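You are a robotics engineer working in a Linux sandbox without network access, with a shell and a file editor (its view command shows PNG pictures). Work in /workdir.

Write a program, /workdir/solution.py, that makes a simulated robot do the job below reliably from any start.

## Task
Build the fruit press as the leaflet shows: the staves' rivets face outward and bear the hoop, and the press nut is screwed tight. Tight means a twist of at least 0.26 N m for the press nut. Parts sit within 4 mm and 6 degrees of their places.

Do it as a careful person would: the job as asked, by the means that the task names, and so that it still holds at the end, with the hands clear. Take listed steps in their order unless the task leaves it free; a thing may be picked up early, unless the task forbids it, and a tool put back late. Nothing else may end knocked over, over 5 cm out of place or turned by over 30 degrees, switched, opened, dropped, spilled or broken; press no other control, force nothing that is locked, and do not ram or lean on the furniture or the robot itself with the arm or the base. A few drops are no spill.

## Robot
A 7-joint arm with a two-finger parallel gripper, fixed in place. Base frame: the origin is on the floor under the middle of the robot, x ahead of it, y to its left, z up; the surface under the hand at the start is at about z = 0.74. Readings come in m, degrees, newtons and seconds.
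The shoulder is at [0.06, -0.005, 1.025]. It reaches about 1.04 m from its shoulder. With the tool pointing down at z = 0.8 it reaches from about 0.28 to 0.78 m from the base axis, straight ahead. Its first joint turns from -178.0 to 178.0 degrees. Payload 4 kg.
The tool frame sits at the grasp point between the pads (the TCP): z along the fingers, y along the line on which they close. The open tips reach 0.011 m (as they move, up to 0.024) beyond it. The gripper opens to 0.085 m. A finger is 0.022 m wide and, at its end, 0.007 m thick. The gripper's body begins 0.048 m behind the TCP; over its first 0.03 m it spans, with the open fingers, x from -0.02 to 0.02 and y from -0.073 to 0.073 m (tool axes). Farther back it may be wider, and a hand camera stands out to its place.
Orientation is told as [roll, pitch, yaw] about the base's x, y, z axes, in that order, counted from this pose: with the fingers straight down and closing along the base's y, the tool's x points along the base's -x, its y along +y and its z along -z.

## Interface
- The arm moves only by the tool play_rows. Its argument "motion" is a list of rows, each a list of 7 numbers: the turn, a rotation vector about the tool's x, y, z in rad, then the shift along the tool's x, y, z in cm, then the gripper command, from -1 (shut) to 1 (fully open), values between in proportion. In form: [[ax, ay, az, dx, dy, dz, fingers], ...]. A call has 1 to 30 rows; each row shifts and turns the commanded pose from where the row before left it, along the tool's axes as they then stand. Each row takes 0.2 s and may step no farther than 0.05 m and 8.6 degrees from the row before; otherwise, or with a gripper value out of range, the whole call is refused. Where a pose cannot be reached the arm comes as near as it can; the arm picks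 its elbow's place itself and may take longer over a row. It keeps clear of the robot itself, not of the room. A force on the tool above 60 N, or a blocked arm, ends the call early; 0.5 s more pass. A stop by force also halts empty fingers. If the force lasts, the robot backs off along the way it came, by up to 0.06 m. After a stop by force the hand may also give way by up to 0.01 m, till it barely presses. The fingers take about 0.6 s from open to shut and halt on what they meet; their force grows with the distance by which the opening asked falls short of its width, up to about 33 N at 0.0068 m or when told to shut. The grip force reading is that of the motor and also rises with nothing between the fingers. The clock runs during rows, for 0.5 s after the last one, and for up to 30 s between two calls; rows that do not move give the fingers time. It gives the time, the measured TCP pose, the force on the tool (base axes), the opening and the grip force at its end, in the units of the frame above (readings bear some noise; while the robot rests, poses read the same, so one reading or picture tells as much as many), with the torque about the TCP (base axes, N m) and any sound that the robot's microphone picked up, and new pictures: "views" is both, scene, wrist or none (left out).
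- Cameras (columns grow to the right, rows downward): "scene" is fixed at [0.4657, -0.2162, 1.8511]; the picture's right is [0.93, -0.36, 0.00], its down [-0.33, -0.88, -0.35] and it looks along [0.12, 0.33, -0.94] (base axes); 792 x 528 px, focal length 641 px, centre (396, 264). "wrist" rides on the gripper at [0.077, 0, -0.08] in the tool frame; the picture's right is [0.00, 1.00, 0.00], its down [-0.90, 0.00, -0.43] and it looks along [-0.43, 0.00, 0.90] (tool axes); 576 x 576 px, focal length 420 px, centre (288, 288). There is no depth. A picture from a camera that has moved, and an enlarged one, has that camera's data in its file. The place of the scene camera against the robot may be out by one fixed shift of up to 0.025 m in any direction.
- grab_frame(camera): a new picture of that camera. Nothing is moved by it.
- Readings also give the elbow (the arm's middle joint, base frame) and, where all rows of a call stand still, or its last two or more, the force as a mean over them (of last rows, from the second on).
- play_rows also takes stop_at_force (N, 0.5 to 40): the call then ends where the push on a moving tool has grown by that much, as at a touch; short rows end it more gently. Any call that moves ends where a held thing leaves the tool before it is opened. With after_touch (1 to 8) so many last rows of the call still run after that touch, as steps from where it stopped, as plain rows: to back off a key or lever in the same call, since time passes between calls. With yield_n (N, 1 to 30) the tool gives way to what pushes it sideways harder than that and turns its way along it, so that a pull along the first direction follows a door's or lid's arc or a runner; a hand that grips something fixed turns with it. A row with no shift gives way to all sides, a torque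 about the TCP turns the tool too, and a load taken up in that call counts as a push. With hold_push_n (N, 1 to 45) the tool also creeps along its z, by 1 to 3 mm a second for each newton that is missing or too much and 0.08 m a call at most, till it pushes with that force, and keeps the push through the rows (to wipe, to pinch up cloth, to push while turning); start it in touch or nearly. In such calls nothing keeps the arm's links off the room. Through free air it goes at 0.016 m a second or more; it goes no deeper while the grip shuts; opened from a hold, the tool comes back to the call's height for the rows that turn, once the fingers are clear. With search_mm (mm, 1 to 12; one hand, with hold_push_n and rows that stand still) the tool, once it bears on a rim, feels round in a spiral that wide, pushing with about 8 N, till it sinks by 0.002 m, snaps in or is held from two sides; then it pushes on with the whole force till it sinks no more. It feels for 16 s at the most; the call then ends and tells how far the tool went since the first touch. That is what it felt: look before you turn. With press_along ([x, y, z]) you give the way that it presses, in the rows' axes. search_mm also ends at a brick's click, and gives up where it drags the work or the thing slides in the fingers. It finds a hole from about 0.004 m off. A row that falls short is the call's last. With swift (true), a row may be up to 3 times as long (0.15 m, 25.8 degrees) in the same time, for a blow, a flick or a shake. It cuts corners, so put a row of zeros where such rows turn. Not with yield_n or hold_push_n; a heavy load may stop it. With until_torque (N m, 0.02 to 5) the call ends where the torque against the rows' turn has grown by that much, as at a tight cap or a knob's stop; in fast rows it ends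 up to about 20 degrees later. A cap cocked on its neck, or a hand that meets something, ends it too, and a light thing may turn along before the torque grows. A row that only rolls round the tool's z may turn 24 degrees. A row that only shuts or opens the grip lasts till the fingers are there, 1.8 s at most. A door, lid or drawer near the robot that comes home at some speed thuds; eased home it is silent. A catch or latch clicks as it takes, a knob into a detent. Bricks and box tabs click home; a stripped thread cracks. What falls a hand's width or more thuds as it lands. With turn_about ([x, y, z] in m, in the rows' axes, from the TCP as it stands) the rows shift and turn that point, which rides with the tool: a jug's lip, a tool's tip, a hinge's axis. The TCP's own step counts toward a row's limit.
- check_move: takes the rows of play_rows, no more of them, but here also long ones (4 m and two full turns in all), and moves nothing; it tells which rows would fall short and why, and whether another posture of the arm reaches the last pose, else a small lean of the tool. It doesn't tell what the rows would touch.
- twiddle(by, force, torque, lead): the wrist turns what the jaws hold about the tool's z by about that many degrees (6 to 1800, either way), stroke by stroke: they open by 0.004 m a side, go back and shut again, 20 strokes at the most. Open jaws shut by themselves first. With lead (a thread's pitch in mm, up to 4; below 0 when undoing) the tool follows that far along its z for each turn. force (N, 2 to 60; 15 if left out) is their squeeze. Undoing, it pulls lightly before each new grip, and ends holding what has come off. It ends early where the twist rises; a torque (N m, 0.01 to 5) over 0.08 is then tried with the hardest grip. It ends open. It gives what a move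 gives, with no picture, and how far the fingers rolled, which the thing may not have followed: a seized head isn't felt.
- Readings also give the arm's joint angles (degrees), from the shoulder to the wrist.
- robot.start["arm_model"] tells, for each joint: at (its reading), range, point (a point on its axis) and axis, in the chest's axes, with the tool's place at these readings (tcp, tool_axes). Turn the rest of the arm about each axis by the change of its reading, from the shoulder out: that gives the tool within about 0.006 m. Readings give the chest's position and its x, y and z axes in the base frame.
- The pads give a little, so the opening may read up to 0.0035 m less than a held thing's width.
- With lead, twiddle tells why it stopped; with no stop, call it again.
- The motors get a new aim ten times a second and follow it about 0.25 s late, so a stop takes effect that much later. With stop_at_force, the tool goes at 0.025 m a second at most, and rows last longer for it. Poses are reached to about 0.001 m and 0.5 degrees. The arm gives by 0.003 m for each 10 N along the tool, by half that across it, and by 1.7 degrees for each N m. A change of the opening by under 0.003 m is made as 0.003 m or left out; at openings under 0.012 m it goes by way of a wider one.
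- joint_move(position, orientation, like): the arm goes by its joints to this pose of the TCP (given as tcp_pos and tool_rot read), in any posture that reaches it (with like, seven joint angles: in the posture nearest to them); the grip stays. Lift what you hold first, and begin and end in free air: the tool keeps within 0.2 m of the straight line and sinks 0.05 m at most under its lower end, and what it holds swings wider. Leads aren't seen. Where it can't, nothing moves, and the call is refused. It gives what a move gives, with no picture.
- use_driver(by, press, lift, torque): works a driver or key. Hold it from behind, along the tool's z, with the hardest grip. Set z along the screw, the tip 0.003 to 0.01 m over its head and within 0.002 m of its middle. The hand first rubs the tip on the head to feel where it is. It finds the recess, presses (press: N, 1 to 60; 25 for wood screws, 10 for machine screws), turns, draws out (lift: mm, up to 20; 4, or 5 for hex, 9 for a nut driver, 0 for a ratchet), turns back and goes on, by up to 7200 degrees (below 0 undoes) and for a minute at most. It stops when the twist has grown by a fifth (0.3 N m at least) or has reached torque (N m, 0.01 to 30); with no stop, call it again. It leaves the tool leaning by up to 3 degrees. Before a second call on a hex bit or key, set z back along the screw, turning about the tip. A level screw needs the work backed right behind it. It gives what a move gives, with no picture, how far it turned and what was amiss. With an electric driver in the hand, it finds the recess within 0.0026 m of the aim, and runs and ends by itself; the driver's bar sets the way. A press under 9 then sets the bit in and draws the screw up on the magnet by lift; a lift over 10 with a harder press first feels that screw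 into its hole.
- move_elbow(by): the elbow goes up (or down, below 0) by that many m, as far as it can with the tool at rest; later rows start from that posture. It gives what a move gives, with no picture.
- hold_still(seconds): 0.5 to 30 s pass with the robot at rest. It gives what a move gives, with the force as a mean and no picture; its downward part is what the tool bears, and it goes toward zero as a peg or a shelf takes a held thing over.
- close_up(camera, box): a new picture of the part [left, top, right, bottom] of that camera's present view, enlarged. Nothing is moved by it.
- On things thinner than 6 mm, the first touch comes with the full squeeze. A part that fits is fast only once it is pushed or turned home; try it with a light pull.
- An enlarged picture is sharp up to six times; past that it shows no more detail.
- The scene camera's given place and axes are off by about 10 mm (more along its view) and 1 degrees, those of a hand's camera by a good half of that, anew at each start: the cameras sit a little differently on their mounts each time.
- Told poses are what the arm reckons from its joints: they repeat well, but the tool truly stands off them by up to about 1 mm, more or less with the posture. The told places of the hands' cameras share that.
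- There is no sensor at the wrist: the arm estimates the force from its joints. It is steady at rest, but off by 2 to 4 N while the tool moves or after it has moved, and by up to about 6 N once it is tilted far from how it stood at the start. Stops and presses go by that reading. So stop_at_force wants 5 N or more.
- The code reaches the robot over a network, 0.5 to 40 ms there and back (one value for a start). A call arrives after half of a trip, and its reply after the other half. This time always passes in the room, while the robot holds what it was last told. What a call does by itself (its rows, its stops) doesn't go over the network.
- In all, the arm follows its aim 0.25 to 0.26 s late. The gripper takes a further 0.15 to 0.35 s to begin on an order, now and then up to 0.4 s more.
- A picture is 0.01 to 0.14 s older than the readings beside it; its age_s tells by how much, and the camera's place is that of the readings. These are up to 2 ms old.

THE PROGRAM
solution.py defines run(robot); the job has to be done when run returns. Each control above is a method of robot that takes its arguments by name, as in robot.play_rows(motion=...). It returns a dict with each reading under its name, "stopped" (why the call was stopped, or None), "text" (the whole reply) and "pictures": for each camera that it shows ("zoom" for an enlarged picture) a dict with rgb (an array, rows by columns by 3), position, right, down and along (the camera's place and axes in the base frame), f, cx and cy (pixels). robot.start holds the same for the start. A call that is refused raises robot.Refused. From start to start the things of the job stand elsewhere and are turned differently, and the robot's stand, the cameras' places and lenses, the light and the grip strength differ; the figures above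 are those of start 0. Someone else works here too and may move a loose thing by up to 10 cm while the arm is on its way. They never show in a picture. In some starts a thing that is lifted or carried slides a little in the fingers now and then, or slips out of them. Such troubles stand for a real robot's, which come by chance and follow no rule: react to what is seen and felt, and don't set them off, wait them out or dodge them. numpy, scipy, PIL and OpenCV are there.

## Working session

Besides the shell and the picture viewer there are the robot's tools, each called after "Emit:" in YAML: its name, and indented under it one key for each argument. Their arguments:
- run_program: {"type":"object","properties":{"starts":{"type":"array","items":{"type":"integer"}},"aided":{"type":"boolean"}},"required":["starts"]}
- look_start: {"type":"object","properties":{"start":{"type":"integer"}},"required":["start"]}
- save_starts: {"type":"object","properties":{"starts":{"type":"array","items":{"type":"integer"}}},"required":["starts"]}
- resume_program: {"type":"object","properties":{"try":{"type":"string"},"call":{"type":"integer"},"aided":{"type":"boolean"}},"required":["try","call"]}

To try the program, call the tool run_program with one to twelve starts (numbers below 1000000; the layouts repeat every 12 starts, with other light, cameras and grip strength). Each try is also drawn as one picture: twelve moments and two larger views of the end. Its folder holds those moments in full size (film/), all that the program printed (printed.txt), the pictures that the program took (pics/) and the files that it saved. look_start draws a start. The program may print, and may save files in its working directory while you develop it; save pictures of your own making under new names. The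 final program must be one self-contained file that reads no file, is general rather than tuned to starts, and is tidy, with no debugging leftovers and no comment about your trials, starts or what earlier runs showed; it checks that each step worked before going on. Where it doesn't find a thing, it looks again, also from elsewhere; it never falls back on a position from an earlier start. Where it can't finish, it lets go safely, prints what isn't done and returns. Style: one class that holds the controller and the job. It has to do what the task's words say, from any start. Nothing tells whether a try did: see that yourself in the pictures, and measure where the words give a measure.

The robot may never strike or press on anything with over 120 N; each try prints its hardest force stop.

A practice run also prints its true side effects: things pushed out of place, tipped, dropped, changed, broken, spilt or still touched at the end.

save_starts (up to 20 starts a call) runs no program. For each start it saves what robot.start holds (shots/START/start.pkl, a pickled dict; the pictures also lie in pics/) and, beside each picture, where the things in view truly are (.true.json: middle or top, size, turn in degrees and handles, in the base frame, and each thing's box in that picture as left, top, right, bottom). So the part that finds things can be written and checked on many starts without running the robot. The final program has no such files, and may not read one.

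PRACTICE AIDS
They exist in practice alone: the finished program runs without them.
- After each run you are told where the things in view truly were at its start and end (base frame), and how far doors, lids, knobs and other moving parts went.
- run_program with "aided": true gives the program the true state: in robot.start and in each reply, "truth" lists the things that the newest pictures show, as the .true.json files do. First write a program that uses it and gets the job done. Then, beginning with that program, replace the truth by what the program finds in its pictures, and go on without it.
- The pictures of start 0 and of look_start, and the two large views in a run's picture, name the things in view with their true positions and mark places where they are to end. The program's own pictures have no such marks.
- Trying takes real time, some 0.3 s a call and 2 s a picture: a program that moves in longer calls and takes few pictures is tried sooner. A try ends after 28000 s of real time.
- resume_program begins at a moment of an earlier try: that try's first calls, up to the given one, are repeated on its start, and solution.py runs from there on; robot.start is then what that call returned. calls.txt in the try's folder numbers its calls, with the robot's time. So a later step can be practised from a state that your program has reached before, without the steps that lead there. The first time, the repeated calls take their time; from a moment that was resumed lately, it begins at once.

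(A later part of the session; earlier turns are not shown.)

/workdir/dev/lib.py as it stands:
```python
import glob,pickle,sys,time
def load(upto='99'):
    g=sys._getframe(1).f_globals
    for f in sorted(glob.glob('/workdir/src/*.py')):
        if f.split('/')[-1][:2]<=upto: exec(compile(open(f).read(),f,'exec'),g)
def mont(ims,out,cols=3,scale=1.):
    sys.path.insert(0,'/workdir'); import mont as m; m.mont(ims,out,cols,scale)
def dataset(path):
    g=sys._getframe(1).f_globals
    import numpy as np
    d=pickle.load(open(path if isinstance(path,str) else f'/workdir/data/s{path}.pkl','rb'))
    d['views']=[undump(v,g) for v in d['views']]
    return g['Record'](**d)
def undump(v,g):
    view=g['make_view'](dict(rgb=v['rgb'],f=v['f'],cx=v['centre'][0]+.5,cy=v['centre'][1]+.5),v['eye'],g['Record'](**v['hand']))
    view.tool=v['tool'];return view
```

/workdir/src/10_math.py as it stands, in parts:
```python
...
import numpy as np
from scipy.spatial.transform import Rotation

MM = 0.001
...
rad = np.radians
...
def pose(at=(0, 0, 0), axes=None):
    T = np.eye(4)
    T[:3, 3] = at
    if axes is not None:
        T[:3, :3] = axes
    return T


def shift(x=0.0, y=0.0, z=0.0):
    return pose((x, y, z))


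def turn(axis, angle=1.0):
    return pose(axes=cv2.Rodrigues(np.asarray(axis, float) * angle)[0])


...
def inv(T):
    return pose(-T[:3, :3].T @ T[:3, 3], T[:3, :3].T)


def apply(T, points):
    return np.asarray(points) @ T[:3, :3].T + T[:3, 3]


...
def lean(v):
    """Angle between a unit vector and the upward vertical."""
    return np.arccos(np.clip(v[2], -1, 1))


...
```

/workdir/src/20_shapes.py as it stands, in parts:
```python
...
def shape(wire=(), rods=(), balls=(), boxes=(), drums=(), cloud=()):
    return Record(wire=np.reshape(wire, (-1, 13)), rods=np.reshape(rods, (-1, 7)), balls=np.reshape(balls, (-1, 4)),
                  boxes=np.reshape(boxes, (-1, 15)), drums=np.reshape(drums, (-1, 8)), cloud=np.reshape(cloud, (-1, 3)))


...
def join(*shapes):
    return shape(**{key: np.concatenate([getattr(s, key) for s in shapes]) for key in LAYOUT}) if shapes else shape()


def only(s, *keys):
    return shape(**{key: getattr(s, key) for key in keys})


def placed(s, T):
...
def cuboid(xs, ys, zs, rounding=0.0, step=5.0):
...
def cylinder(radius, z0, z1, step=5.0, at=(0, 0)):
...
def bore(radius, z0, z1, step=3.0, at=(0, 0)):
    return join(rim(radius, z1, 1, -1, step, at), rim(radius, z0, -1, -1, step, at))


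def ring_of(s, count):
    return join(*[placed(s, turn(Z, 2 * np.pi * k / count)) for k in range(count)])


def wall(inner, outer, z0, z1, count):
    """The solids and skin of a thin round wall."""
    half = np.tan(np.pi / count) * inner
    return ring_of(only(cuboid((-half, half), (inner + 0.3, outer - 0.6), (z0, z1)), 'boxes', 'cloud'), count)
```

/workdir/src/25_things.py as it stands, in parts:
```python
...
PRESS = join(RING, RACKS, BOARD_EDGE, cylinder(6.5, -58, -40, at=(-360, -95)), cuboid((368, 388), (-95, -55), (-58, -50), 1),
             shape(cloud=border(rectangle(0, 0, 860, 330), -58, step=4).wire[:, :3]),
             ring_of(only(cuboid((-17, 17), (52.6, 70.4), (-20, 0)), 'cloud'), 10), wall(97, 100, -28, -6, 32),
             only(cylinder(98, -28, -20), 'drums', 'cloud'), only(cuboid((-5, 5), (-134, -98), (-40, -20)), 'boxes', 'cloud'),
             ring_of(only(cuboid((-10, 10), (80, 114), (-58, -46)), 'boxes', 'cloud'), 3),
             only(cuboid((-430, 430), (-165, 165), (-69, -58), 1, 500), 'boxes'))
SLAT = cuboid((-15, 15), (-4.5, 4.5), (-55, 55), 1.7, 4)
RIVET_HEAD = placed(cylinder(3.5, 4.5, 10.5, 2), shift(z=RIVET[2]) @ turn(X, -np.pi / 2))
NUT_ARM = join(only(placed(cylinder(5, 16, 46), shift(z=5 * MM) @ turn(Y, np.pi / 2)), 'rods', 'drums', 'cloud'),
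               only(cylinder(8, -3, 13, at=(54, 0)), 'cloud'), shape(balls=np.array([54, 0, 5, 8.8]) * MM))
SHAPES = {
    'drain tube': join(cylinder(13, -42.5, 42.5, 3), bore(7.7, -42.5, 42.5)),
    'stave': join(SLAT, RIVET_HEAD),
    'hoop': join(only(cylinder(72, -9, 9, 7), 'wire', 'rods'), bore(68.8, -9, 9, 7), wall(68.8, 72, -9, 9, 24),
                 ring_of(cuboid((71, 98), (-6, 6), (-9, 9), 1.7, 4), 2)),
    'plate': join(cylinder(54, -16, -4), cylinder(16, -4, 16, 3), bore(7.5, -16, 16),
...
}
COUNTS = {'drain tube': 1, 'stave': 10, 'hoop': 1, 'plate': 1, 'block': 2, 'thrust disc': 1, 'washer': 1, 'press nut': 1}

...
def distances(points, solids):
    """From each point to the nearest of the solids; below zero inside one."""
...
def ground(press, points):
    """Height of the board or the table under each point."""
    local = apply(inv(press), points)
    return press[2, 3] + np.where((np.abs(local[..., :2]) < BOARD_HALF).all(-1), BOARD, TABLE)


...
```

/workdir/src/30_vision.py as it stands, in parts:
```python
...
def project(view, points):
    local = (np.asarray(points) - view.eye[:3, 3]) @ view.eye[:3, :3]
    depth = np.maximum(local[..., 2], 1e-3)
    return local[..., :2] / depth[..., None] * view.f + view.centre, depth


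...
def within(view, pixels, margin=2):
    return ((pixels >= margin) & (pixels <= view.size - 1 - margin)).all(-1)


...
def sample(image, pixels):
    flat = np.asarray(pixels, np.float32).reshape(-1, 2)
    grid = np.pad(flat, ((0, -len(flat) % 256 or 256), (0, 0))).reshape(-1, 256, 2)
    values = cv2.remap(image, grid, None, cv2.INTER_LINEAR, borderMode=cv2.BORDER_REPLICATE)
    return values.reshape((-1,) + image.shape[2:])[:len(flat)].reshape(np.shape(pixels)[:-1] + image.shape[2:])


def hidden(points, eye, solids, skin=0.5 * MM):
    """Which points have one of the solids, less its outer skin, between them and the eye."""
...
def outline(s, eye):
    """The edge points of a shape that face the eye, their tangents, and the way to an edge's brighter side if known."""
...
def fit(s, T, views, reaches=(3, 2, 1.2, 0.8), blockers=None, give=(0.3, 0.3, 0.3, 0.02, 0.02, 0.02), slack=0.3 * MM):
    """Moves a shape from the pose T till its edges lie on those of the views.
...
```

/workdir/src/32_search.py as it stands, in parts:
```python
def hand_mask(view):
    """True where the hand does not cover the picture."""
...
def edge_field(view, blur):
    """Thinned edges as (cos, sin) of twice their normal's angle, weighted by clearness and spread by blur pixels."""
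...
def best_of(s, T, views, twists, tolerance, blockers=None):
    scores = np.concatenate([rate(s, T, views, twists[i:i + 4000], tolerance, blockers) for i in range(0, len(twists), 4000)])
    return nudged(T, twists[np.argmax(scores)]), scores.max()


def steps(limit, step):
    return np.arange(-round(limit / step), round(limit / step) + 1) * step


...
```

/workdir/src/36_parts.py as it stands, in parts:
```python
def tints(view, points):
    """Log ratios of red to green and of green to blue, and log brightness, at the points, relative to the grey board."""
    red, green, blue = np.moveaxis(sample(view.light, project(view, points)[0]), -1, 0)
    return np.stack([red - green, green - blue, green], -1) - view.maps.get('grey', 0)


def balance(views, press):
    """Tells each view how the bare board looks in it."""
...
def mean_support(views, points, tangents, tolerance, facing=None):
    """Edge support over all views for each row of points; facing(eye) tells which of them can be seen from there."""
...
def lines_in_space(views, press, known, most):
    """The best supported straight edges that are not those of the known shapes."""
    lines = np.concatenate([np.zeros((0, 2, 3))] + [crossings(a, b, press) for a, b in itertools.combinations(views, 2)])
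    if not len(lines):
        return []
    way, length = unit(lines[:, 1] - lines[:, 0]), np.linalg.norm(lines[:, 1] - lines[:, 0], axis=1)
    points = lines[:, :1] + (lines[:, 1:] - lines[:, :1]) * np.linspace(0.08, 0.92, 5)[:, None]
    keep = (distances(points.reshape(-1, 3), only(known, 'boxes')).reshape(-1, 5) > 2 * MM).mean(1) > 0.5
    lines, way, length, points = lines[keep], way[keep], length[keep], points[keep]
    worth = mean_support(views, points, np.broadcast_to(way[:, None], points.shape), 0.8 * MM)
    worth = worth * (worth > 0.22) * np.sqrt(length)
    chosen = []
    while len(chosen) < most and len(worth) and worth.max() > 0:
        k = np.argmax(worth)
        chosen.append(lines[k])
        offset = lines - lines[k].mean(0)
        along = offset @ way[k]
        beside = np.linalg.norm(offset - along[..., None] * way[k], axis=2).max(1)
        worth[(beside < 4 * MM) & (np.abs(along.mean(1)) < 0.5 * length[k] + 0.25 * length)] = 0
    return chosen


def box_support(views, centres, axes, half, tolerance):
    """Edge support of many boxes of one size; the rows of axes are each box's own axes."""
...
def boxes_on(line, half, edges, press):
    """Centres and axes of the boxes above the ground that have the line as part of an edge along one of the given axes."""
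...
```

View /workdir/tmp/a.png

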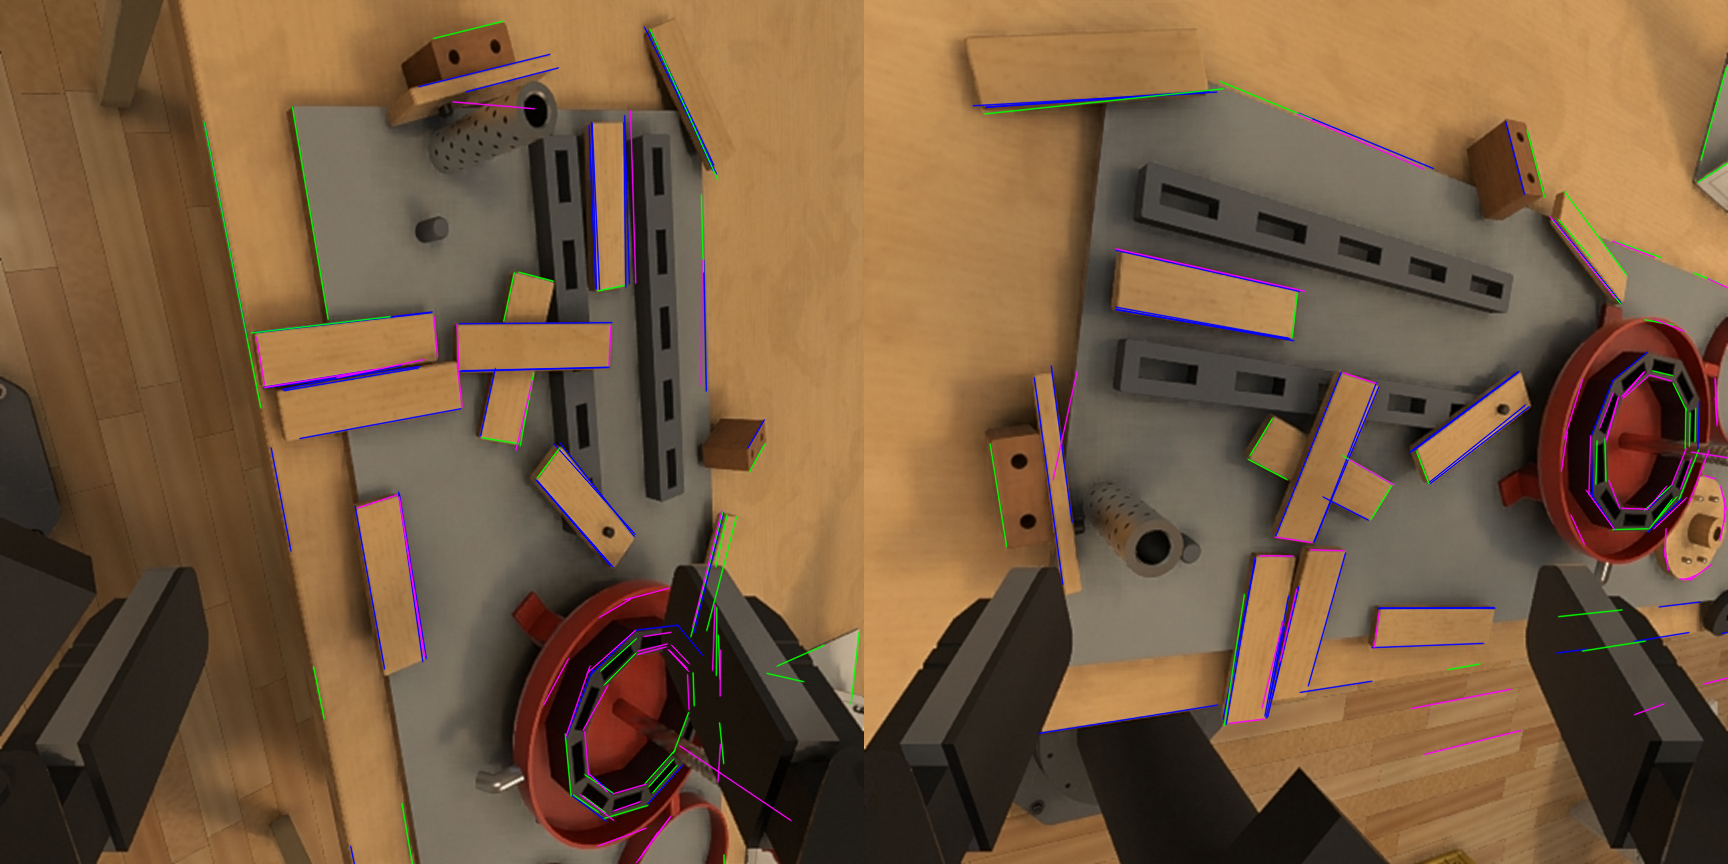

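```bash
cd /workdir && python3 - <<'E'
p='src/10_math.py';s=open(p).read()
s=s.replace("from scipy.spatial.transform import Rotation","from scipy.spatial import cKDTree\nfrom scipy.spatial.transform import Rotation")
open(p,'w').write(s)
p='src/36_parts.py';s=open(p).read()
s=s.replace('''    keep = (distances(points.reshape(-1, 3), only(known, 'boxes')).reshape(-1, 5) > 2 * MM).mean(1) > 0.5
''','''    apart_from_known = cKDTree(known.cloud).query(points, distance_upper_bound=4.5 * MM)[0]
    keep = np.isinf(apart_from_known).mean(1) > 0.3
''')
s+='''

def peaks(places, scores, radius, most):
    """Indices of the best scores, no two of them from places nearer than the radius."""
    scores, chosen = scores.copy(), []
    while len(chosen) < most and len(scores) and scores.max() > 0:
        chosen.append(np.argmax(scores))
        scores[np.linalg.norm(places - places[chosen[-1]], axis=1) < radius] = 0
    return chosen


def box_guesses(kind, lines, views, press, most):
    """Likely poses of staves or blocks along the lines."""
    half = SHAPES[kind].boxes[0, 12:] + 0.85 * MM
    options = [boxes_on(line, half, (2,) if kind == 'stave' else (0, 2), press) for line in lines]
    centres, axes = (np.concatenate(column) for column in zip((np.zeros((0, 3)), np.zeros((0, 3, 3))), *options))
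    if not len(centres):
        return []
    scores = box_support(views, centres, axes, half, 1.0 * MM)
    scores *= (scores > 0.12) * (likeness(kind, views, centres) > 0.4)
    return [(scores[k], pose(centres[k], axes[k].T)) for k in peaks(centres, scores, 6 * MM, most)]


def likeness(kind, views, points):
    return np.ones(len(points))
'''
open(p,'w').write(s)
E
cd dev && cat >> lib.py <<'E'
NAMES={'press stave':'stave','pressing block':'block','press hoop':'hoop','pressing plate':'plate','brass washer':'washer'}
def truths(d):
    import numpy as np
    return [(NAMES.get(t['name'],t['name']),np.array(t['centre']),t) for t in d.truth]
E
cat > d2.py <<'E'
from lib import *
load('50')
for s in map(int,sys.argv[1:]):
    d=dataset(s)
    t=time.time();L=lines_in_space(d.views,d.press,placed(PRESS,d.press),160);t1=time.time()-t
    for kind in('stave','block'):
        t=time.time();G=box_guesses(kind,L,d.views,d.press,150);t2=time.time()-t
        out=[]
        for k,c,_ in truths(d):
            if k==kind:
                m=[i for i,(sc,T) in enumerate(G) if np.linalg.norm(T[:3,3]-c)<.008]
                out.append(f'{m[0]}:{G[m[0]][0]:.2f}' if m else 'MISS')
        print(s,kind,f'{t1:.1f} {t2:.1f}s',len(G),' '.join(out))
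E
python3 d2.py 0 1 2 3 4 5 > ../tmp/o1 & python3 d2.py 6 7 8 9 10 11 > ../tmp/o2; wait; cat ../tmp/o1 ../tmp/o2
```

```text
0 stave 3.2 1.1s 150 7:0.37 1:0.47 21:0.29 3:0.43 6:0.38 10:0.36 5:0.38 0:0.49 18:0.31 12:0.34
0 block 3.2 0.3s 150 1:0.49 0:0.57
1 stave 3.0 0.8s 150 3:0.47 15:0.30 2:0.47 1:0.47 14:0.31 8:0.38 4:0.45 9:0.38 6:0.40 0:0.56
1 block 3.0 0.4s 150 1:0.37 0:0.59
2 stave 2.9 1.0s 150 3:0.48 10:0.34 0:0.51 4:0.39 1:0.50 15:0.30 6:0.37 2:0.50 5:0.38 9:0.35
2 block 2.9 0.3s 150 0:0.67 1:0.55
3 stave 2.9 1.3s 150 0:0.54 8:0.36 3:0.49 6:0.40 7:0.38 1:0.50 2:0.50 17:0.31 10:0.34 4:0.47
3 block 2.9 0.3s 150 1:0.50 0:0.58
4 stave 2.6 0.8s 150 5:0.42 4:0.45 3:0.47 0:0.56 8:0.36 9:0.36 2:0.48 6:0.40 39:0.28 1:0.50
4 block 2.6 0.3s 150 1:0.35 0:0.47
5 stave 2.9 0.5s 150 1:0.51 3:0.49 0:0.52 4:0.48 10:0.36 5:0.48 6:0.45 48:0.25 9:0.39 2:0.51
5 block 2.9 0.3s 150 0:0.61 1:0.55
6 stave 2.4 0.9s 150 10:0.37 2:0.49 7:0.38 3:0.48 18:0.30 0:0.52 1:0.49 9:0.37 5:0.41 4:0.45
6 block 2.4 0.3s 150 0:0.60 1:0.56
7 stave 2.7 0.9s 150 3:0.44 0:0.57 9:0.34 6:0.36 7:0.35 4:0.43 2:0.45 19:0.31 1:0.52 5:0.36
7 block 2.7 0.4s 150 1:0.49 0:0.55
8 stave 2.4 0.8s 150 2:0.38 12:0.31 4:0.34 39:0.27 0:0.45 6:0.33 16:0.31 36:0.27 28:0.28 5:0.34
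8 block 2.4 0.3s 150 1:0.40 0:0.46
9 stave 2.9 0.9s 150 8:0.38 1:0.54 10:0.36 3:0.51 2:0.52 5:0.47 11:0.35 4:0.51 7:0.38 0:0.57
9 block 2.9 0.3s 150 1:0.27 0:0.48
10 stave 2.8 0.9s 150 5:0.41 1:0.54 10:0.35 0:0.55 3:0.43 2:0.46 34:0.26 11:0.32 9:0.36 4:0.41
10 block 2.8 0.3s 150 0:0.51 1:0.41
11 stave 2.5 0.7s 150 20:0.26 7:0.30 0:0.50 5:0.35 3:0.40 1:0.46 8:0.30 2:0.40 4:0.37 MISS
11 block 2.5 0.4s 150 0:0.57 1:0.56
```

```bash
cd /workdir && python3 - <<'E'
p='src/36_parts.py';s=open(p).read()
s+='''

def skin_tints(s, views, blockers):
    """The tints of those points on a placed shape's skin that the views show."""
    points, out = s.cloud[::max(1, len(s.cloud) // 120)], [np.zeros((0, 3))]
    for view in views:
        pixels = project(view, points)[0]
        seen = points[within(view, pixels) & (sample(hand_mask(view), pixels) > 0)]
        seen = seen[~hidden(seen, view.eye[:3, 3], s, 0.1 * MM)]
        out.append(tints(view, seen[~hidden(seen, view.eye[:3, 3], blockers)]))
    return np.concatenate(out)


def showing(views, point, most=12):
    """The nearest views that have the point in sight."""
    scales = []
    for view in views:
        pixel, depth = project(view, point)
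        scales.append(view.f / depth * within(view, pixel, 10) * sample(hand_mask(view), pixel[None])[0])
    return [views[k] for k in np.argsort(scales)[::-1][:most] if scales[k] > 0]
'''
open(p,'w').write(s)
E
cd dev && cat > d3.py <<'E'
from lib import *
load('50')
for s in map(int,sys.argv[1:]):
    d=dataset(s);W=placed(PRESS,d.press);grey=balance(d.views,d.press)
    for v in d.views:v.maps['grey']=grey
    L=lines_in_space(d.views,d.press,W,160)
    print(s,np.round(grey,2))
    for kind in('stave','block'):
        G=box_guesses(kind,L,d.views,d.press,60 if kind=='stave' else 12);S=SLAT if kind=='stave' else SHAPES[kind]
        t=time.time();R=[]
        for sc,T in G:
            V=showing(d.views,T[:3,3])
            T,f=fit(S,T,V,(2.5,1.5,1,.8),W)
            c=skin_tints(placed(S,T),V,W)
            e=min(np.linalg.norm(T[:3,3]-c_) for k,c_,_ in truths(d) if k==kind)
            R.append((f,e,np.median(c,0),len(V),T,sc))
        R.sort(key=lambda r:-r[0]);seen=[];out=[]
        for f,e,c,n,T,sc in R:
            if any(np.linalg.norm(T[:3,3]-U[:3,3])<.003 for U in seen):continue
            seen.append(T);out.append(f'{"*" if e<.0045 else ""}{f:.2f}'+(f'({c[0]:.2f},{c[1]:.2f},{c[2]:.1f})' if len(out)<2 else ''))
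        print(' ',kind,f'{time.time()-t:.0f}s',' '.join(out[:16 if kind=='stave' else 5]))
E
export OMP_NUM_THREADS=1 OPENBLAS_NUM_THREADS=1; python3 d3.py 0 1 2 3 4 5 > ../tmp/o1 & python3 d3.py 6 7 8 9 10 11 > ../tmp/o2; wait; cat ../tmp/o1 ../tmp/o2
```

```text
0 [0.03 0.07 4.87]
  stave 3s *0.73(0.20,0.30,0.1) *0.73(0.22,0.30,-0.2) *0.68 *0.65 *0.65 *0.62 *0.59 0.58 0.58 *0.56 *0.56 0.56 0.55 0.55 *0.53 *0.53
  block 1s *0.73(0.23,0.20,-0.5) *0.65(0.24,0.21,-0.7) 0.44 0.39 0.38
1 [0.07 0.14 5.01]
  stave 2s *0.79(0.21,0.32,0.1) *0.77(0.21,0.30,0.0) *0.77 *0.75 *0.75 *0.74 *0.65 *0.64 0.62 0.62 0.61 *0.60 0.60 0.58 0.58 0.56
  block 0s *0.80(0.32,0.32,-0.5) *0.80(0.29,0.27,-0.5) 0.44 0.42 0.41
2 [0.06 0.12 4.9 ]
  stave 2s *0.77(0.23,0.30,-0.3) *0.71(0.20,0.27,-0.1) *0.70 *0.69 *0.69 *0.65 *0.64 *0.61 *0.59 0.54 0.52 0.51 *0.51 0.50 0.50 0.50
  block 1s *0.74(0.31,0.32,-0.3) *0.72(0.28,0.24,-0.6) 0.41 0.40 0.40
3 [0.05 0.1  4.96]
  stave 3s *0.71(0.21,0.30,0.1) *0.70(0.19,0.28,0.1) *0.69 *0.68 *0.64 *0.63 *0.62 *0.62 *0.60 *0.59 0.57 0.56 0.56 0.55 0.55 0.53
  block 1s *0.68(0.30,0.30,-0.5) *0.67(0.31,0.32,-0.5) *0.41 0.39 0.38
4 [0.04 0.06 4.87]
  stave 3s *0.82(0.20,0.29,0.1) *0.82(0.19,0.29,-0.0) *0.79 *0.74 *0.74 *0.74 *0.74 *0.72 *0.70 0.65 0.62 0.60 0.60 0.59 0.58 0.58
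  block 0s *0.80(0.30,0.30,-0.6) *0.61(0.25,0.29,-0.5) 0.45 0.42 0.42
5 [0.07 0.14 5.04]
  stave 3s *0.77(0.21,0.32,-0.0) *0.75(0.19,0.29,0.0) *0.74 *0.74 *0.72 *0.72 *0.71 *0.68 *0.63 0.59 0.59 0.58 0.56 0.54 0.54 0.53
  block 1s *0.84(0.23,0.19,-0.6) *0.77(0.28,0.27,-0.7) 0.44 0.41 0.41
6 [0.03 0.07 5.1 ]
  stave 3s *0.72(0.19,0.24,-0.4) 0.70(0.16,0.19,-0.3) *0.70 *0.69 0.68 *0.67 *0.65 *0.64 *0.63 0.61 0.60 0.58 0.57 0.57 0.56 *0.55
  block 1s *0.70(0.34,0.37,-0.3) *0.66(0.27,0.26,-0.6) 0.45 0.39 0.37
7 [0.06 0.14 4.84]
  stave 3s *0.83(0.20,0.26,-0.0) *0.78(0.20,0.25,-0.3) *0.77 *0.76 *0.73 *0.72 *0.71 *0.71 0.71 0.70 0.67 *0.65 0.63 0.61 0.61 0.61
  block 0s *0.78(0.30,0.28,-0.4) *0.77(0.28,0.27,-0.5) 0.42 0.38 0.37
8 [0.04 0.12 4.96]
  stave 2s *0.73(0.25,0.31,-0.2) *0.72(0.27,0.34,-0.3) *0.71 *0.71 *0.69 *0.69 *0.65 0.58 0.56 *0.56 0.55 0.54 *0.53 0.53 0.51 0.51
  block 0s *0.82(0.30,0.30,-0.5) *0.78(0.30,0.29,-0.4) 0.51 0.46 0.43
9 [0.07 0.13 4.84]
  stave 3s *0.81(0.21,0.31,0.0) *0.79(0.20,0.28,-0.0) *0.75 *0.73 *0.73 *0.67 *0.67 *0.66 *0.63 0.60 *0.59 0.58 0.56 0.55 *0.54 0.54
  block 0s *0.75(0.31,0.29,-0.4) *0.57(0.24,0.28,-0.4) 0.41 0.38 0.38
10 [0.03 0.13 4.95]
  stave 2s *0.80(0.20,0.28,-0.0) *0.79(0.19,0.29,0.2) *0.78 *0.75 *0.75 *0.75 *0.74 *0.73 *0.71 0.66 0.62 0.61 0.60 0.59 0.59 0.58
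  block 1s *0.82(0.30,0.27,-0.6) *0.78(0.30,0.31,-0.5) 0.40 0.40 0.38
11 [0.02 0.1  4.89]
  stave 3s *0.81(0.20,0.22,-0.3) *0.74(0.21,0.31,0.1) *0.73 *0.67 *0.64 *0.64 *0.63 *0.59 0.57 0.55 0.54 *0.52 0.52 0.52 0.51 0.50
  block 0s *0.73(0.28,0.29,-0.5) *0.68(0.32,0.33,-0.3) 0.40 0.39 0.38
```

```bash
cd /workdir && python3 - <<'E'
p='src/25_things.py';s=open(p).read()
a=s.index("SHAPES = {");b=s.index("COUNTS =")
s=s[:a]+'''# What shows how a round part is turned.
MARKS = {'hoop': ring_of(cuboid((71, 98), (-6, 6), (-9, 9), 1.7, 4), 2), 'press nut': ring_of(NUT_ARM, 2),
         'plate': join(*[cylinder(3, -4, 3, 2, (x, y)) for x in (-15, 15) for y in (-32, 32)])}
SHAPES = {
    'drain tube': join(cylinder(13, -42.5, 42.5, 3), bore(7.7, -42.5, 42.5)),
    'stave': join(SLAT, RIVET_HEAD),
    'hoop': join(only(cylinder(72, -9, 9, 7), 'wire', 'rods'), bore(68.8, -9, 9, 7), wall(68.8, 72, -9, 9, 24), MARKS['hoop']),
    'plate': join(cylinder(54, -16, -4), cylinder(16, -4, 16, 3), bore(7.5, -16, 16), MARKS['plate']),
    'block': join(cuboid((-27, 27), (-11, 11), (-18, 18), 1.7, 4), *[bore(3.6, -18, 18, 2, (x, 0)) for x in (-15, 15)]),
    'thrust disc': join(cylinder(29, -6, 6, 4), bore(7.4, -6, 6)),
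    'washer': join(cylinder(18, -1.5, 1.5, 3), bore(7.6, -1.5, 1.5)),
    'press nut': join(cylinder(16, -15, 15, 3), bore(7.5, -15, 15), MARKS['press nut']),
}
'''+s[b:]
open(p,'w').write(s)
p='src/36_parts.py';s=open(p).read()
s+='''

def busy_cells(views, press, centre, reach):
    """Spots on the ground, 4 mm apart and within reach (along, across the board) of the centre, near which the views show edges."""
    middle = apply(inv(press), centre)
    coarse = np.array([(middle[0] + x, middle[1] + y, 0) for x in steps(reach[0], 0.012) for y in steps(reach[1], 0.012)])
    coarse = apply(press, coarse[coarse[:, 1] > -0.22])
    coarse[:, 2] = ground(press, coarse) + 0.012
    total, count = np.zeros(len(coarse)), np.full(len(coarse), 0.5)
    for view in views:
        pixels, depth = project(view, coarse)
        seen = within(view, pixels) & (sample(hand_mask(view), pixels) > 0)
        if seen.any():
            field = edge_field(view, 1)
            size = int(0.065 * view.f / np.median(depth[seen]))
            busy = cv2.blur((np.hypot(field[..., 0], field[..., 1]) > 0.6).astype(np.float32), (size, size))
            total, count = total + seen * (sample(busy, pixels) > 0.012), count + seen
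    fine = np.array([(x, y, 0) for x in (-0.004, 0, 0.004) for y in (-0.004, 0, 0.004)]) @ press[:3, :3].T
    return coarse[total > 0.5 * count], coarse, fine


def climb(s, T, views, blockers, tilt, reach):
    """Improves the pose of a round shape by trying many small changes, ever finer."""
    chance = np.random.default_rng(0)
    for share in (1.0, 0.7, 0.45, 0.3, 0.2):
        twists = chance.uniform(-1, 1, (350, 6)) * share * np.array([tilt, tilt, 0, reach, reach, 1.5 * reach])
        twists[0], twists[1:60, :3] = 0, 0
        T, score = best_of(s, T, views, twists, max(1.0 * MM, 0.45 * share * reach), blockers)
    return T, score


def round_guesses(kind, cells, views, press, blockers, lying, most):
    """Likely poses of a round part that stands on one of the cells, or lies there."""
    s, radius = SHAPES[kind], SHAPES[kind].rods[0, 6]
    body = shape(wire=s.wire[:len(s.wire) - len(MARKS.get(kind, shape()).wire)], rods=s.rods[:1], drums=s.drums[:2])
    turns = [turn(Z, a) @ turn(Y, np.pi / 2) for a in np.arange(12) * np.pi / 12] if lying else [np.eye(4)]
    options = []
    for R, extra in itertools.product(turns, (0, 0.009) if lying else (0, 0.008, 0.017)):
        here = placed(body, R)
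        points, tangents, _ = outline(here, 9.0 * Z)
        keep = np.flatnonzero(~hidden(points, 9.0 * Z, here))
        keep = keep[np.linspace(0, len(keep) - 1, 20).astype(int)]
        centres = np.c_[cells[:, :2], ground(press, cells) + extra - apply(R, s.cloud)[:, 2].min()]
        scores = mean_support(views, centres[:, None] + points[keep], np.broadcast_to(tangents[keep], (len(cells), 20, 3)), 2 * MM)
        options += [(scores[k], shift(*centres[k]) @ R) for k in peaks(centres, scores, 0.02, most)]
    guesses = []
    for k in peaks(np.array([T[:3, 3] for _, T in options]), np.array([score for score, _ in options]), 0.012, most):
        near = showing(views, options[k][1][:3, 3], 9)
        T, score = climb(body, options[k][1], near, blockers, min(0.4, 0.012 / radius) if not lying else 0.15, 0.006)
        if kind in MARKS:
            spins = np.c_[np.outer(rad(np.arange(0, 180, 2.5)), T[:3, 2]), np.zeros((72, 3))]
            T, _ = best_of(MARKS[kind], T, near, spins, 1.0 * MM)
        guesses.append((score, T))
    return guesses
'''
open(p,'w').write(s)
E
cd dev && cat > d4.py <<'E'
from lib import *
load('50')
for s in map(int,sys.argv[1:]):
    d=dataset(s);W=placed(PRESS,d.press);grey=balance(d.views,d.press)
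    for v in d.views:v.maps['grey']=grey
    t=time.time();b,c,fine=busy_cells(d.views,d.press,apply(d.press,(0,.06,0)),(.62,.28));cells=(b[:,None]+fine).reshape(-1,3)
    print(s,len(b),len(c),round(time.time()-t,1))
    for kind in ['drain tube','hoop','plate','thrust disc','washer','press nut']:
        t=time.time();G=round_guesses(kind,cells,d.views,d.press,W,s==6 and kind=='drain tube',8);S=SHAPES[kind];R=[]
        for i,(sc,T) in enumerate(G):
            V=showing(d.views,T[:3,3])
            T,f=fit(S,T,V,(2.5,1.5,1,.8),W)
            c=np.median(skin_tints(placed(S,T),V,W),0)
            e=min([np.linalg.norm(T[:3,3]-c_) for k,c_,_ in truths(d) if k==kind]+[1])
            R.append((f,e,c,i,T))
        R.sort(key=lambda r:-r[0])
        print('  ',kind[:6],f'{time.time()-t:.0f}s',' '.join(f'{"*" if e<.003 else ""}{f:.2f}#{i}'+(f'({c[0]:.2f},{c[1]:.2f},{c[2]:.1f})' if j<1 else '') for j,(f,e,c,i,T) in enumerate(R[:3])),np.round(apply(inv(d.press),R[0][4][:3,3])*1000).astype(int),round(np.degrees(lean(R[0][4][:3,2]))))
E
export OMP_NUM_THREADS=1 OPENBLAS_NUM_THREADS=1; python3 d4.py 0 1 2 3 4 5 > ../tmp/o1 & python3 d4.py 6 7 8 9 10 11 > ../tmp/o2; wait; cat ../tmp/o1 ../tmp/o2
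```

```text
0 3429 4935 1.2
   drain  5s *0.68#0(0.18,0.23,-0.2) 0.43#2 0.33#3 [-166  193  -26] 0
   hoop 6s *0.53#0(0.58,0.06,-0.6) *0.53#5 0.48#6 [236  78 -49] 0
   plate 6s *0.78#0(0.18,0.27,0.1) 0.33#7 0.23#1 [ 197 -105  -42] 0
   thrust 5s 0.68#1(0.12,0.10,-0.6) 0.66#0 *0.61#2 [ 508 -119  -64] 1
   washer 5s *0.63#0(0.15,0.27,-0.4) 0.37#3 0.35#1 [379 -75 -49] 2
   press  4s 0.68#0(0.17,0.18,-0.6) 0.67#3 0.49#1 [462  20 -55] 1
1 3253 4935 1.0
   drain  4s *0.83#0(0.03,0.03,-0.4) 0.47#3 0.37#4 [-362 -132  -16] 0
   hoop 5s *0.62#0(0.63,0.09,-0.7) *0.58#5 0.29#1 [233 110 -49] 0
   plate 5s *0.84#0(0.20,0.30,0.0) 0.33#1 0.27#7 [ 257 -129  -42] 0
   thrust 4s *0.86#0(0.01,-0.02,-0.7) 0.41#4 0.39#3 [ 381 -149  -52] 0
   washer 4s 0.77#1(0.16,0.25,-0.5) 0.76#0 0.40#3 [378 -75 -49] 0
   press  4s 0.81#0(0.20,0.23,-0.6) 0.53#1 0.44#5 [474 -87 -54] 0
2 3667 4935 1.1
   drain  4s *0.67#0(0.02,0.00,-0.4) 0.46#7 0.46#5 [-395   53  -15] 0
   hoop 5s 0.26#0(0.73,0.10,-0.9) 0.26#1 0.26#4 [ 11   0 -29] 5
   plate 6s *0.73#6(0.19,0.28,0.1) *0.73#0 0.30#5 [ 245 -125  -41] 0
   thrust 5s *0.68#1(0.14,0.14,-0.6) *0.68#0 0.41#5 [ 512 -101  -64] 1
   washer 5s 0.67#0(0.14,0.22,-0.4) 0.39#3 0.39#6 [378 -75 -49] 3
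   press  5s 0.60#0(0.19,0.19,-0.5) 0.53#6 0.42#1 [483  80 -55] 0
3 3552 4935 1.1
   drain  4s *0.63#5(0.04,0.02,-0.4) *0.63#0 0.38#1 [-274  130  -15] 0
   hoop 5s *0.48#7(0.54,0.05,-0.6) *0.48#0 0.31#3 [235  78 -47] 0
   plate 6s *0.67#0(0.19,0.27,0.1) 0.26#1 0.24#6 [190 -80 -41] 0
   thrust 5s *0.69#3(0.00,-0.02,-0.7) *0.69#0 0.27#1 [412  61 -52] 1
   washer 5s 0.61#0(0.12,0.19,-0.5) 0.40#6 0.39#7 [378 -75 -49] 1
   press  5s 0.42#0(0.19,0.28,0.1) 0.40#6 0.39#4 [190 -80 -41] 1
4 3548 4935 1.1
   drain  5s *0.77#0(0.20,0.23,-0.3) 0.59#3 0.37#2 [-463   24  -26] 0
   hoop 5s *0.61#0(0.59,0.10,-0.6) 0.36#7 0.32#1 [216 127 -49] 0
   plate 6s *0.84#0(0.19,0.28,0.0) 0.52#1 0.36#5 [190 -80 -42] 0
   thrust 5s *0.87#4(0.13,0.11,-0.7) *0.87#0 0.35#1 [511 -73 -63] 0
   washer 5s 0.80#2(0.14,0.26,-0.5) 0.80#0 0.43#4 [378 -75 -49] 1
   press  5s 0.82#7(0.13,0.02,-0.6) 0.82#0 0.52#1 [403  30 -43] 0
5 3332 4935 1.1
   drain  4s *0.80#0(0.20,0.23,-0.4) 0.34#1 0.32#3 [-153 -193  -26] 0
   hoop 5s *0.57#0(0.57,0.10,-0.6) 0.32#6 0.29#3 [254 117 -48] 0
   plate 5s *0.82#0(0.19,0.29,0.1) 0.34#6 0.20#7 [ 196 -130  -41] 0
   thrust 5s *0.83#2(0.07,0.03,-0.7) *0.82#0 0.37#3 [ 323 -188  -57] 14
   washer 4s 0.74#0(0.16,0.29,-0.4) 0.74#3 0.41#5 [378 -75 -48] 1
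   press  4s 0.73#0(0.18,0.17,-0.6) 0.73#3 0.51#7 [461  43 -54] 0
6 3466 4935 1.1
   drain  29s 0.58#4(-0.00,-0.03,-0.3) 0.55#1 0.55#3 [-274   97  -49] 90
   hoop 5s *0.52#0(0.55,0.06,-0.6) *0.52#3 0.30#1 [235  78 -47] 0
   plate 5s *0.65#0(0.17,0.27,0.1) 0.31#6 0.30#3 [472 -99 -46] 6
   thrust 4s *0.70#5(0.03,-0.01,-0.8) *0.70#0 0.31#2 [ 298 -174  -54] 18
   washer 5s 0.58#0(0.14,0.21,-0.4) 0.38#2 0.36#3 [378 -74 -49] 1
   press  4s 0.58#0(0.04,0.01,-0.6) 0.40#1 0.32#2 [258 -48 -43] 0
7 3301 4935 1.1
   drain  4s *0.80#0(0.01,-0.00,-0.3) 0.36#3 0.35#5 [-315  -50  -15] 0
   hoop 5s 0.37#5(0.07,0.05,-1.1) 0.31#7 0.30#6 [-10   3 -44] 3
   plate 5s *0.79#0(0.19,0.28,0.1) 0.35#5 0.34#3 [ 183 -133  -41] 0
   thrust 5s *0.79#0(0.01,-0.02,-0.7) 0.40#2 0.39#1 [ 329 -167  -52] 23
   washer 5s 0.73#0(0.13,0.22,-0.4) 0.38#3 0.33#1 [378 -75 -48] 1
   press  4s 0.71#0(0.10,0.04,-0.5) 0.52#5 0.51#7 [417  49 -43] 1
8 3545 4935 1.0
   drain  4s *0.80#0(0.20,0.25,-0.3) 0.41#6 0.40#1 [-457  119  -27] 0
   hoop 5s 0.86#1(0.58,0.08,-0.6) *0.57#0 0.32#2 [  1   2 -35] 1
   plate 5s *0.83#0(0.19,0.28,0.1) 0.37#6 0.30#5 [190 -80 -41] 0
   thrust 5s *0.79#0(0.13,0.12,-0.7) *0.79#2 0.37#7 [510 -83 -63] 0
   washer 5s 0.72#0(0.14,0.26,-0.5) 0.37#7 0.37#4 [378 -76 -49] 1
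   press  5s 0.73#5(0.10,0.04,-0.6) 0.72#0 0.51#1 [ 324 -145  -43] 1
9 3551 4935 1.1
   drain  4s *0.75#0(0.03,0.02,-0.3) 0.53#7 0.44#5 [-405  -72  -15] 0
   hoop 6s *0.55#0(0.55,0.05,-0.6) 0.28#6 0.28#4 [235  78 -48] 0
   plate 6s *0.78#0(0.19,0.28,0.1) 0.26#6 0.25#1 [190 -80 -41] 0
   thrust 5s *0.78#1(0.02,-0.02,-0.7) *0.78#0 0.32#3 [ 308 -180  -56] 15
   washer 5s 0.71#0(0.13,0.22,-0.4) 0.40#2 0.35#3 [378 -75 -49] 1
   press  5s 0.74#0(0.18,0.17,-0.5) 0.74#3 0.48#1 [478  56 -54] 1
10 3613 4935 1.1
   drain  4s *0.76#0(0.02,0.01,-0.4) 0.48#7 0.35#5 [-389  -41  -16] 0
   hoop 5s 0.36#4(0.07,-0.03,-0.7) 0.35#5 0.34#2 [  6   3 -46] 8
   plate 6s *0.83#0(0.18,0.28,0.1) 0.36#4 0.35#2 [190 -80 -42] 0
   thrust 5s *0.78#1(0.03,-0.01,-0.7) *0.78#0 0.32#6 [ 332 -174  -55] 18
   washer 5s *0.77#0(0.15,0.26,-0.5) 0.45#7 0.40#6 [379 -75 -48] 1
   press  4s 0.77#0(0.18,0.12,-0.6) 0.53#1 0.34#4 [449  62 -54] 0
11 3508 4935 0.9
   drain  4s *0.67#0(0.10,0.08,-0.4) 0.37#3 0.34#1 [-201  149  -15] 0
   hoop 5s *0.50#0(0.55,0.05,-0.6) *0.50#3 0.39#7 [235  78 -48] 0
   plate 5s *0.75#0(0.18,0.27,0.1) 0.29#1 0.28#4 [ 177 -110  -42] 0
   thrust 4s *0.73#2(-0.01,-0.04,-0.8) *0.73#0 0.32#1 [ 282 -152  -53] 0
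   washer 5s 0.69#0(0.13,0.23,-0.4) 0.39#5 0.37#4 [379 -76 -49] 1
   press  4s 0.71#0(0.08,0.03,-0.5) 0.45#1 0.41#5 [406  25 -43] 0
numpy/_core/fromnumeric.py:3860: RuntimeWarning: Mean of empty slice.
  return _methods._mean(a, axis=axis, dtype=dtype,
numpy/_core/_methods.py:136: RuntimeWarning: invalid value encountered in divide
  ret = um.true_divide(
numpy/_core/fromnumeric.py:3860: RuntimeWarning: Mean of empty slice.
  return _methods._mean(a, axis=axis, dtype=dtype,
numpy/_core/_methods.py:136: RuntimeWarning: invalid value encountered in divide
  ret = um.true_divide(
```

```bash
cd /workdir/dev && cat >> lib.py <<'E'
def crops(views,point,radius,shapes=(),n=6,size=280,blockers=None):
    g=sys._getframe(1).f_globals;import numpy as np,cv2
    out=[]
    for v in g['showing'](views,point,n):
        px,dep=g['project'](v,point);k=size/(2*radius*v.f/dep)
        M=np.array([[k,0,size/2-k*px[0]],[0,k,size/2-k*px[1]]])
        im=cv2.warpAffine(v.rgb,M,(size,size),flags=cv2.INTER_CUBIC)
        for j,s in enumerate(shapes):
            t=g['trace'](s,v,blockers)
            for p in t.pixels: cv2.circle(im,tuple(int(x*16) for x in M@np.r_[p,1]),14,[(0,255,0),(0,128,255),(255,0,255),(255,255,0)][j%4],-1,cv2.LINE_AA,4)
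        out.append(im)
    return out+[np.zeros((size,size,3),np.uint8)]*(n-len(out))
E
cat > v2.py <<'E'
from lib import *
load('50')
d=dataset(6);ims=crops(d.views,np.array([.722,-.052,.753]),.07)
d=dataset(3);ims+=crops(d.views,apply(d.press,(.47,0,-.055)),.16)
d=dataset(11);ims+=crops(d.views,np.array([.119,.734,.795]),.1)
d=dataset(4);T=d.press@shift(.216,.127,-.049)
T,f=fit(SHAPES['hoop'],T,showing(d.views,T[:3,3]));ims+=crops(d.views,T[:3,3]+d.press[:3,0]*.06,.06,[placed(SHAPES['hoop'],T)])
mont(ims,'/workdir/tmp/a.png',6)
E
python3 v2.py
```

```text
(no output)
```

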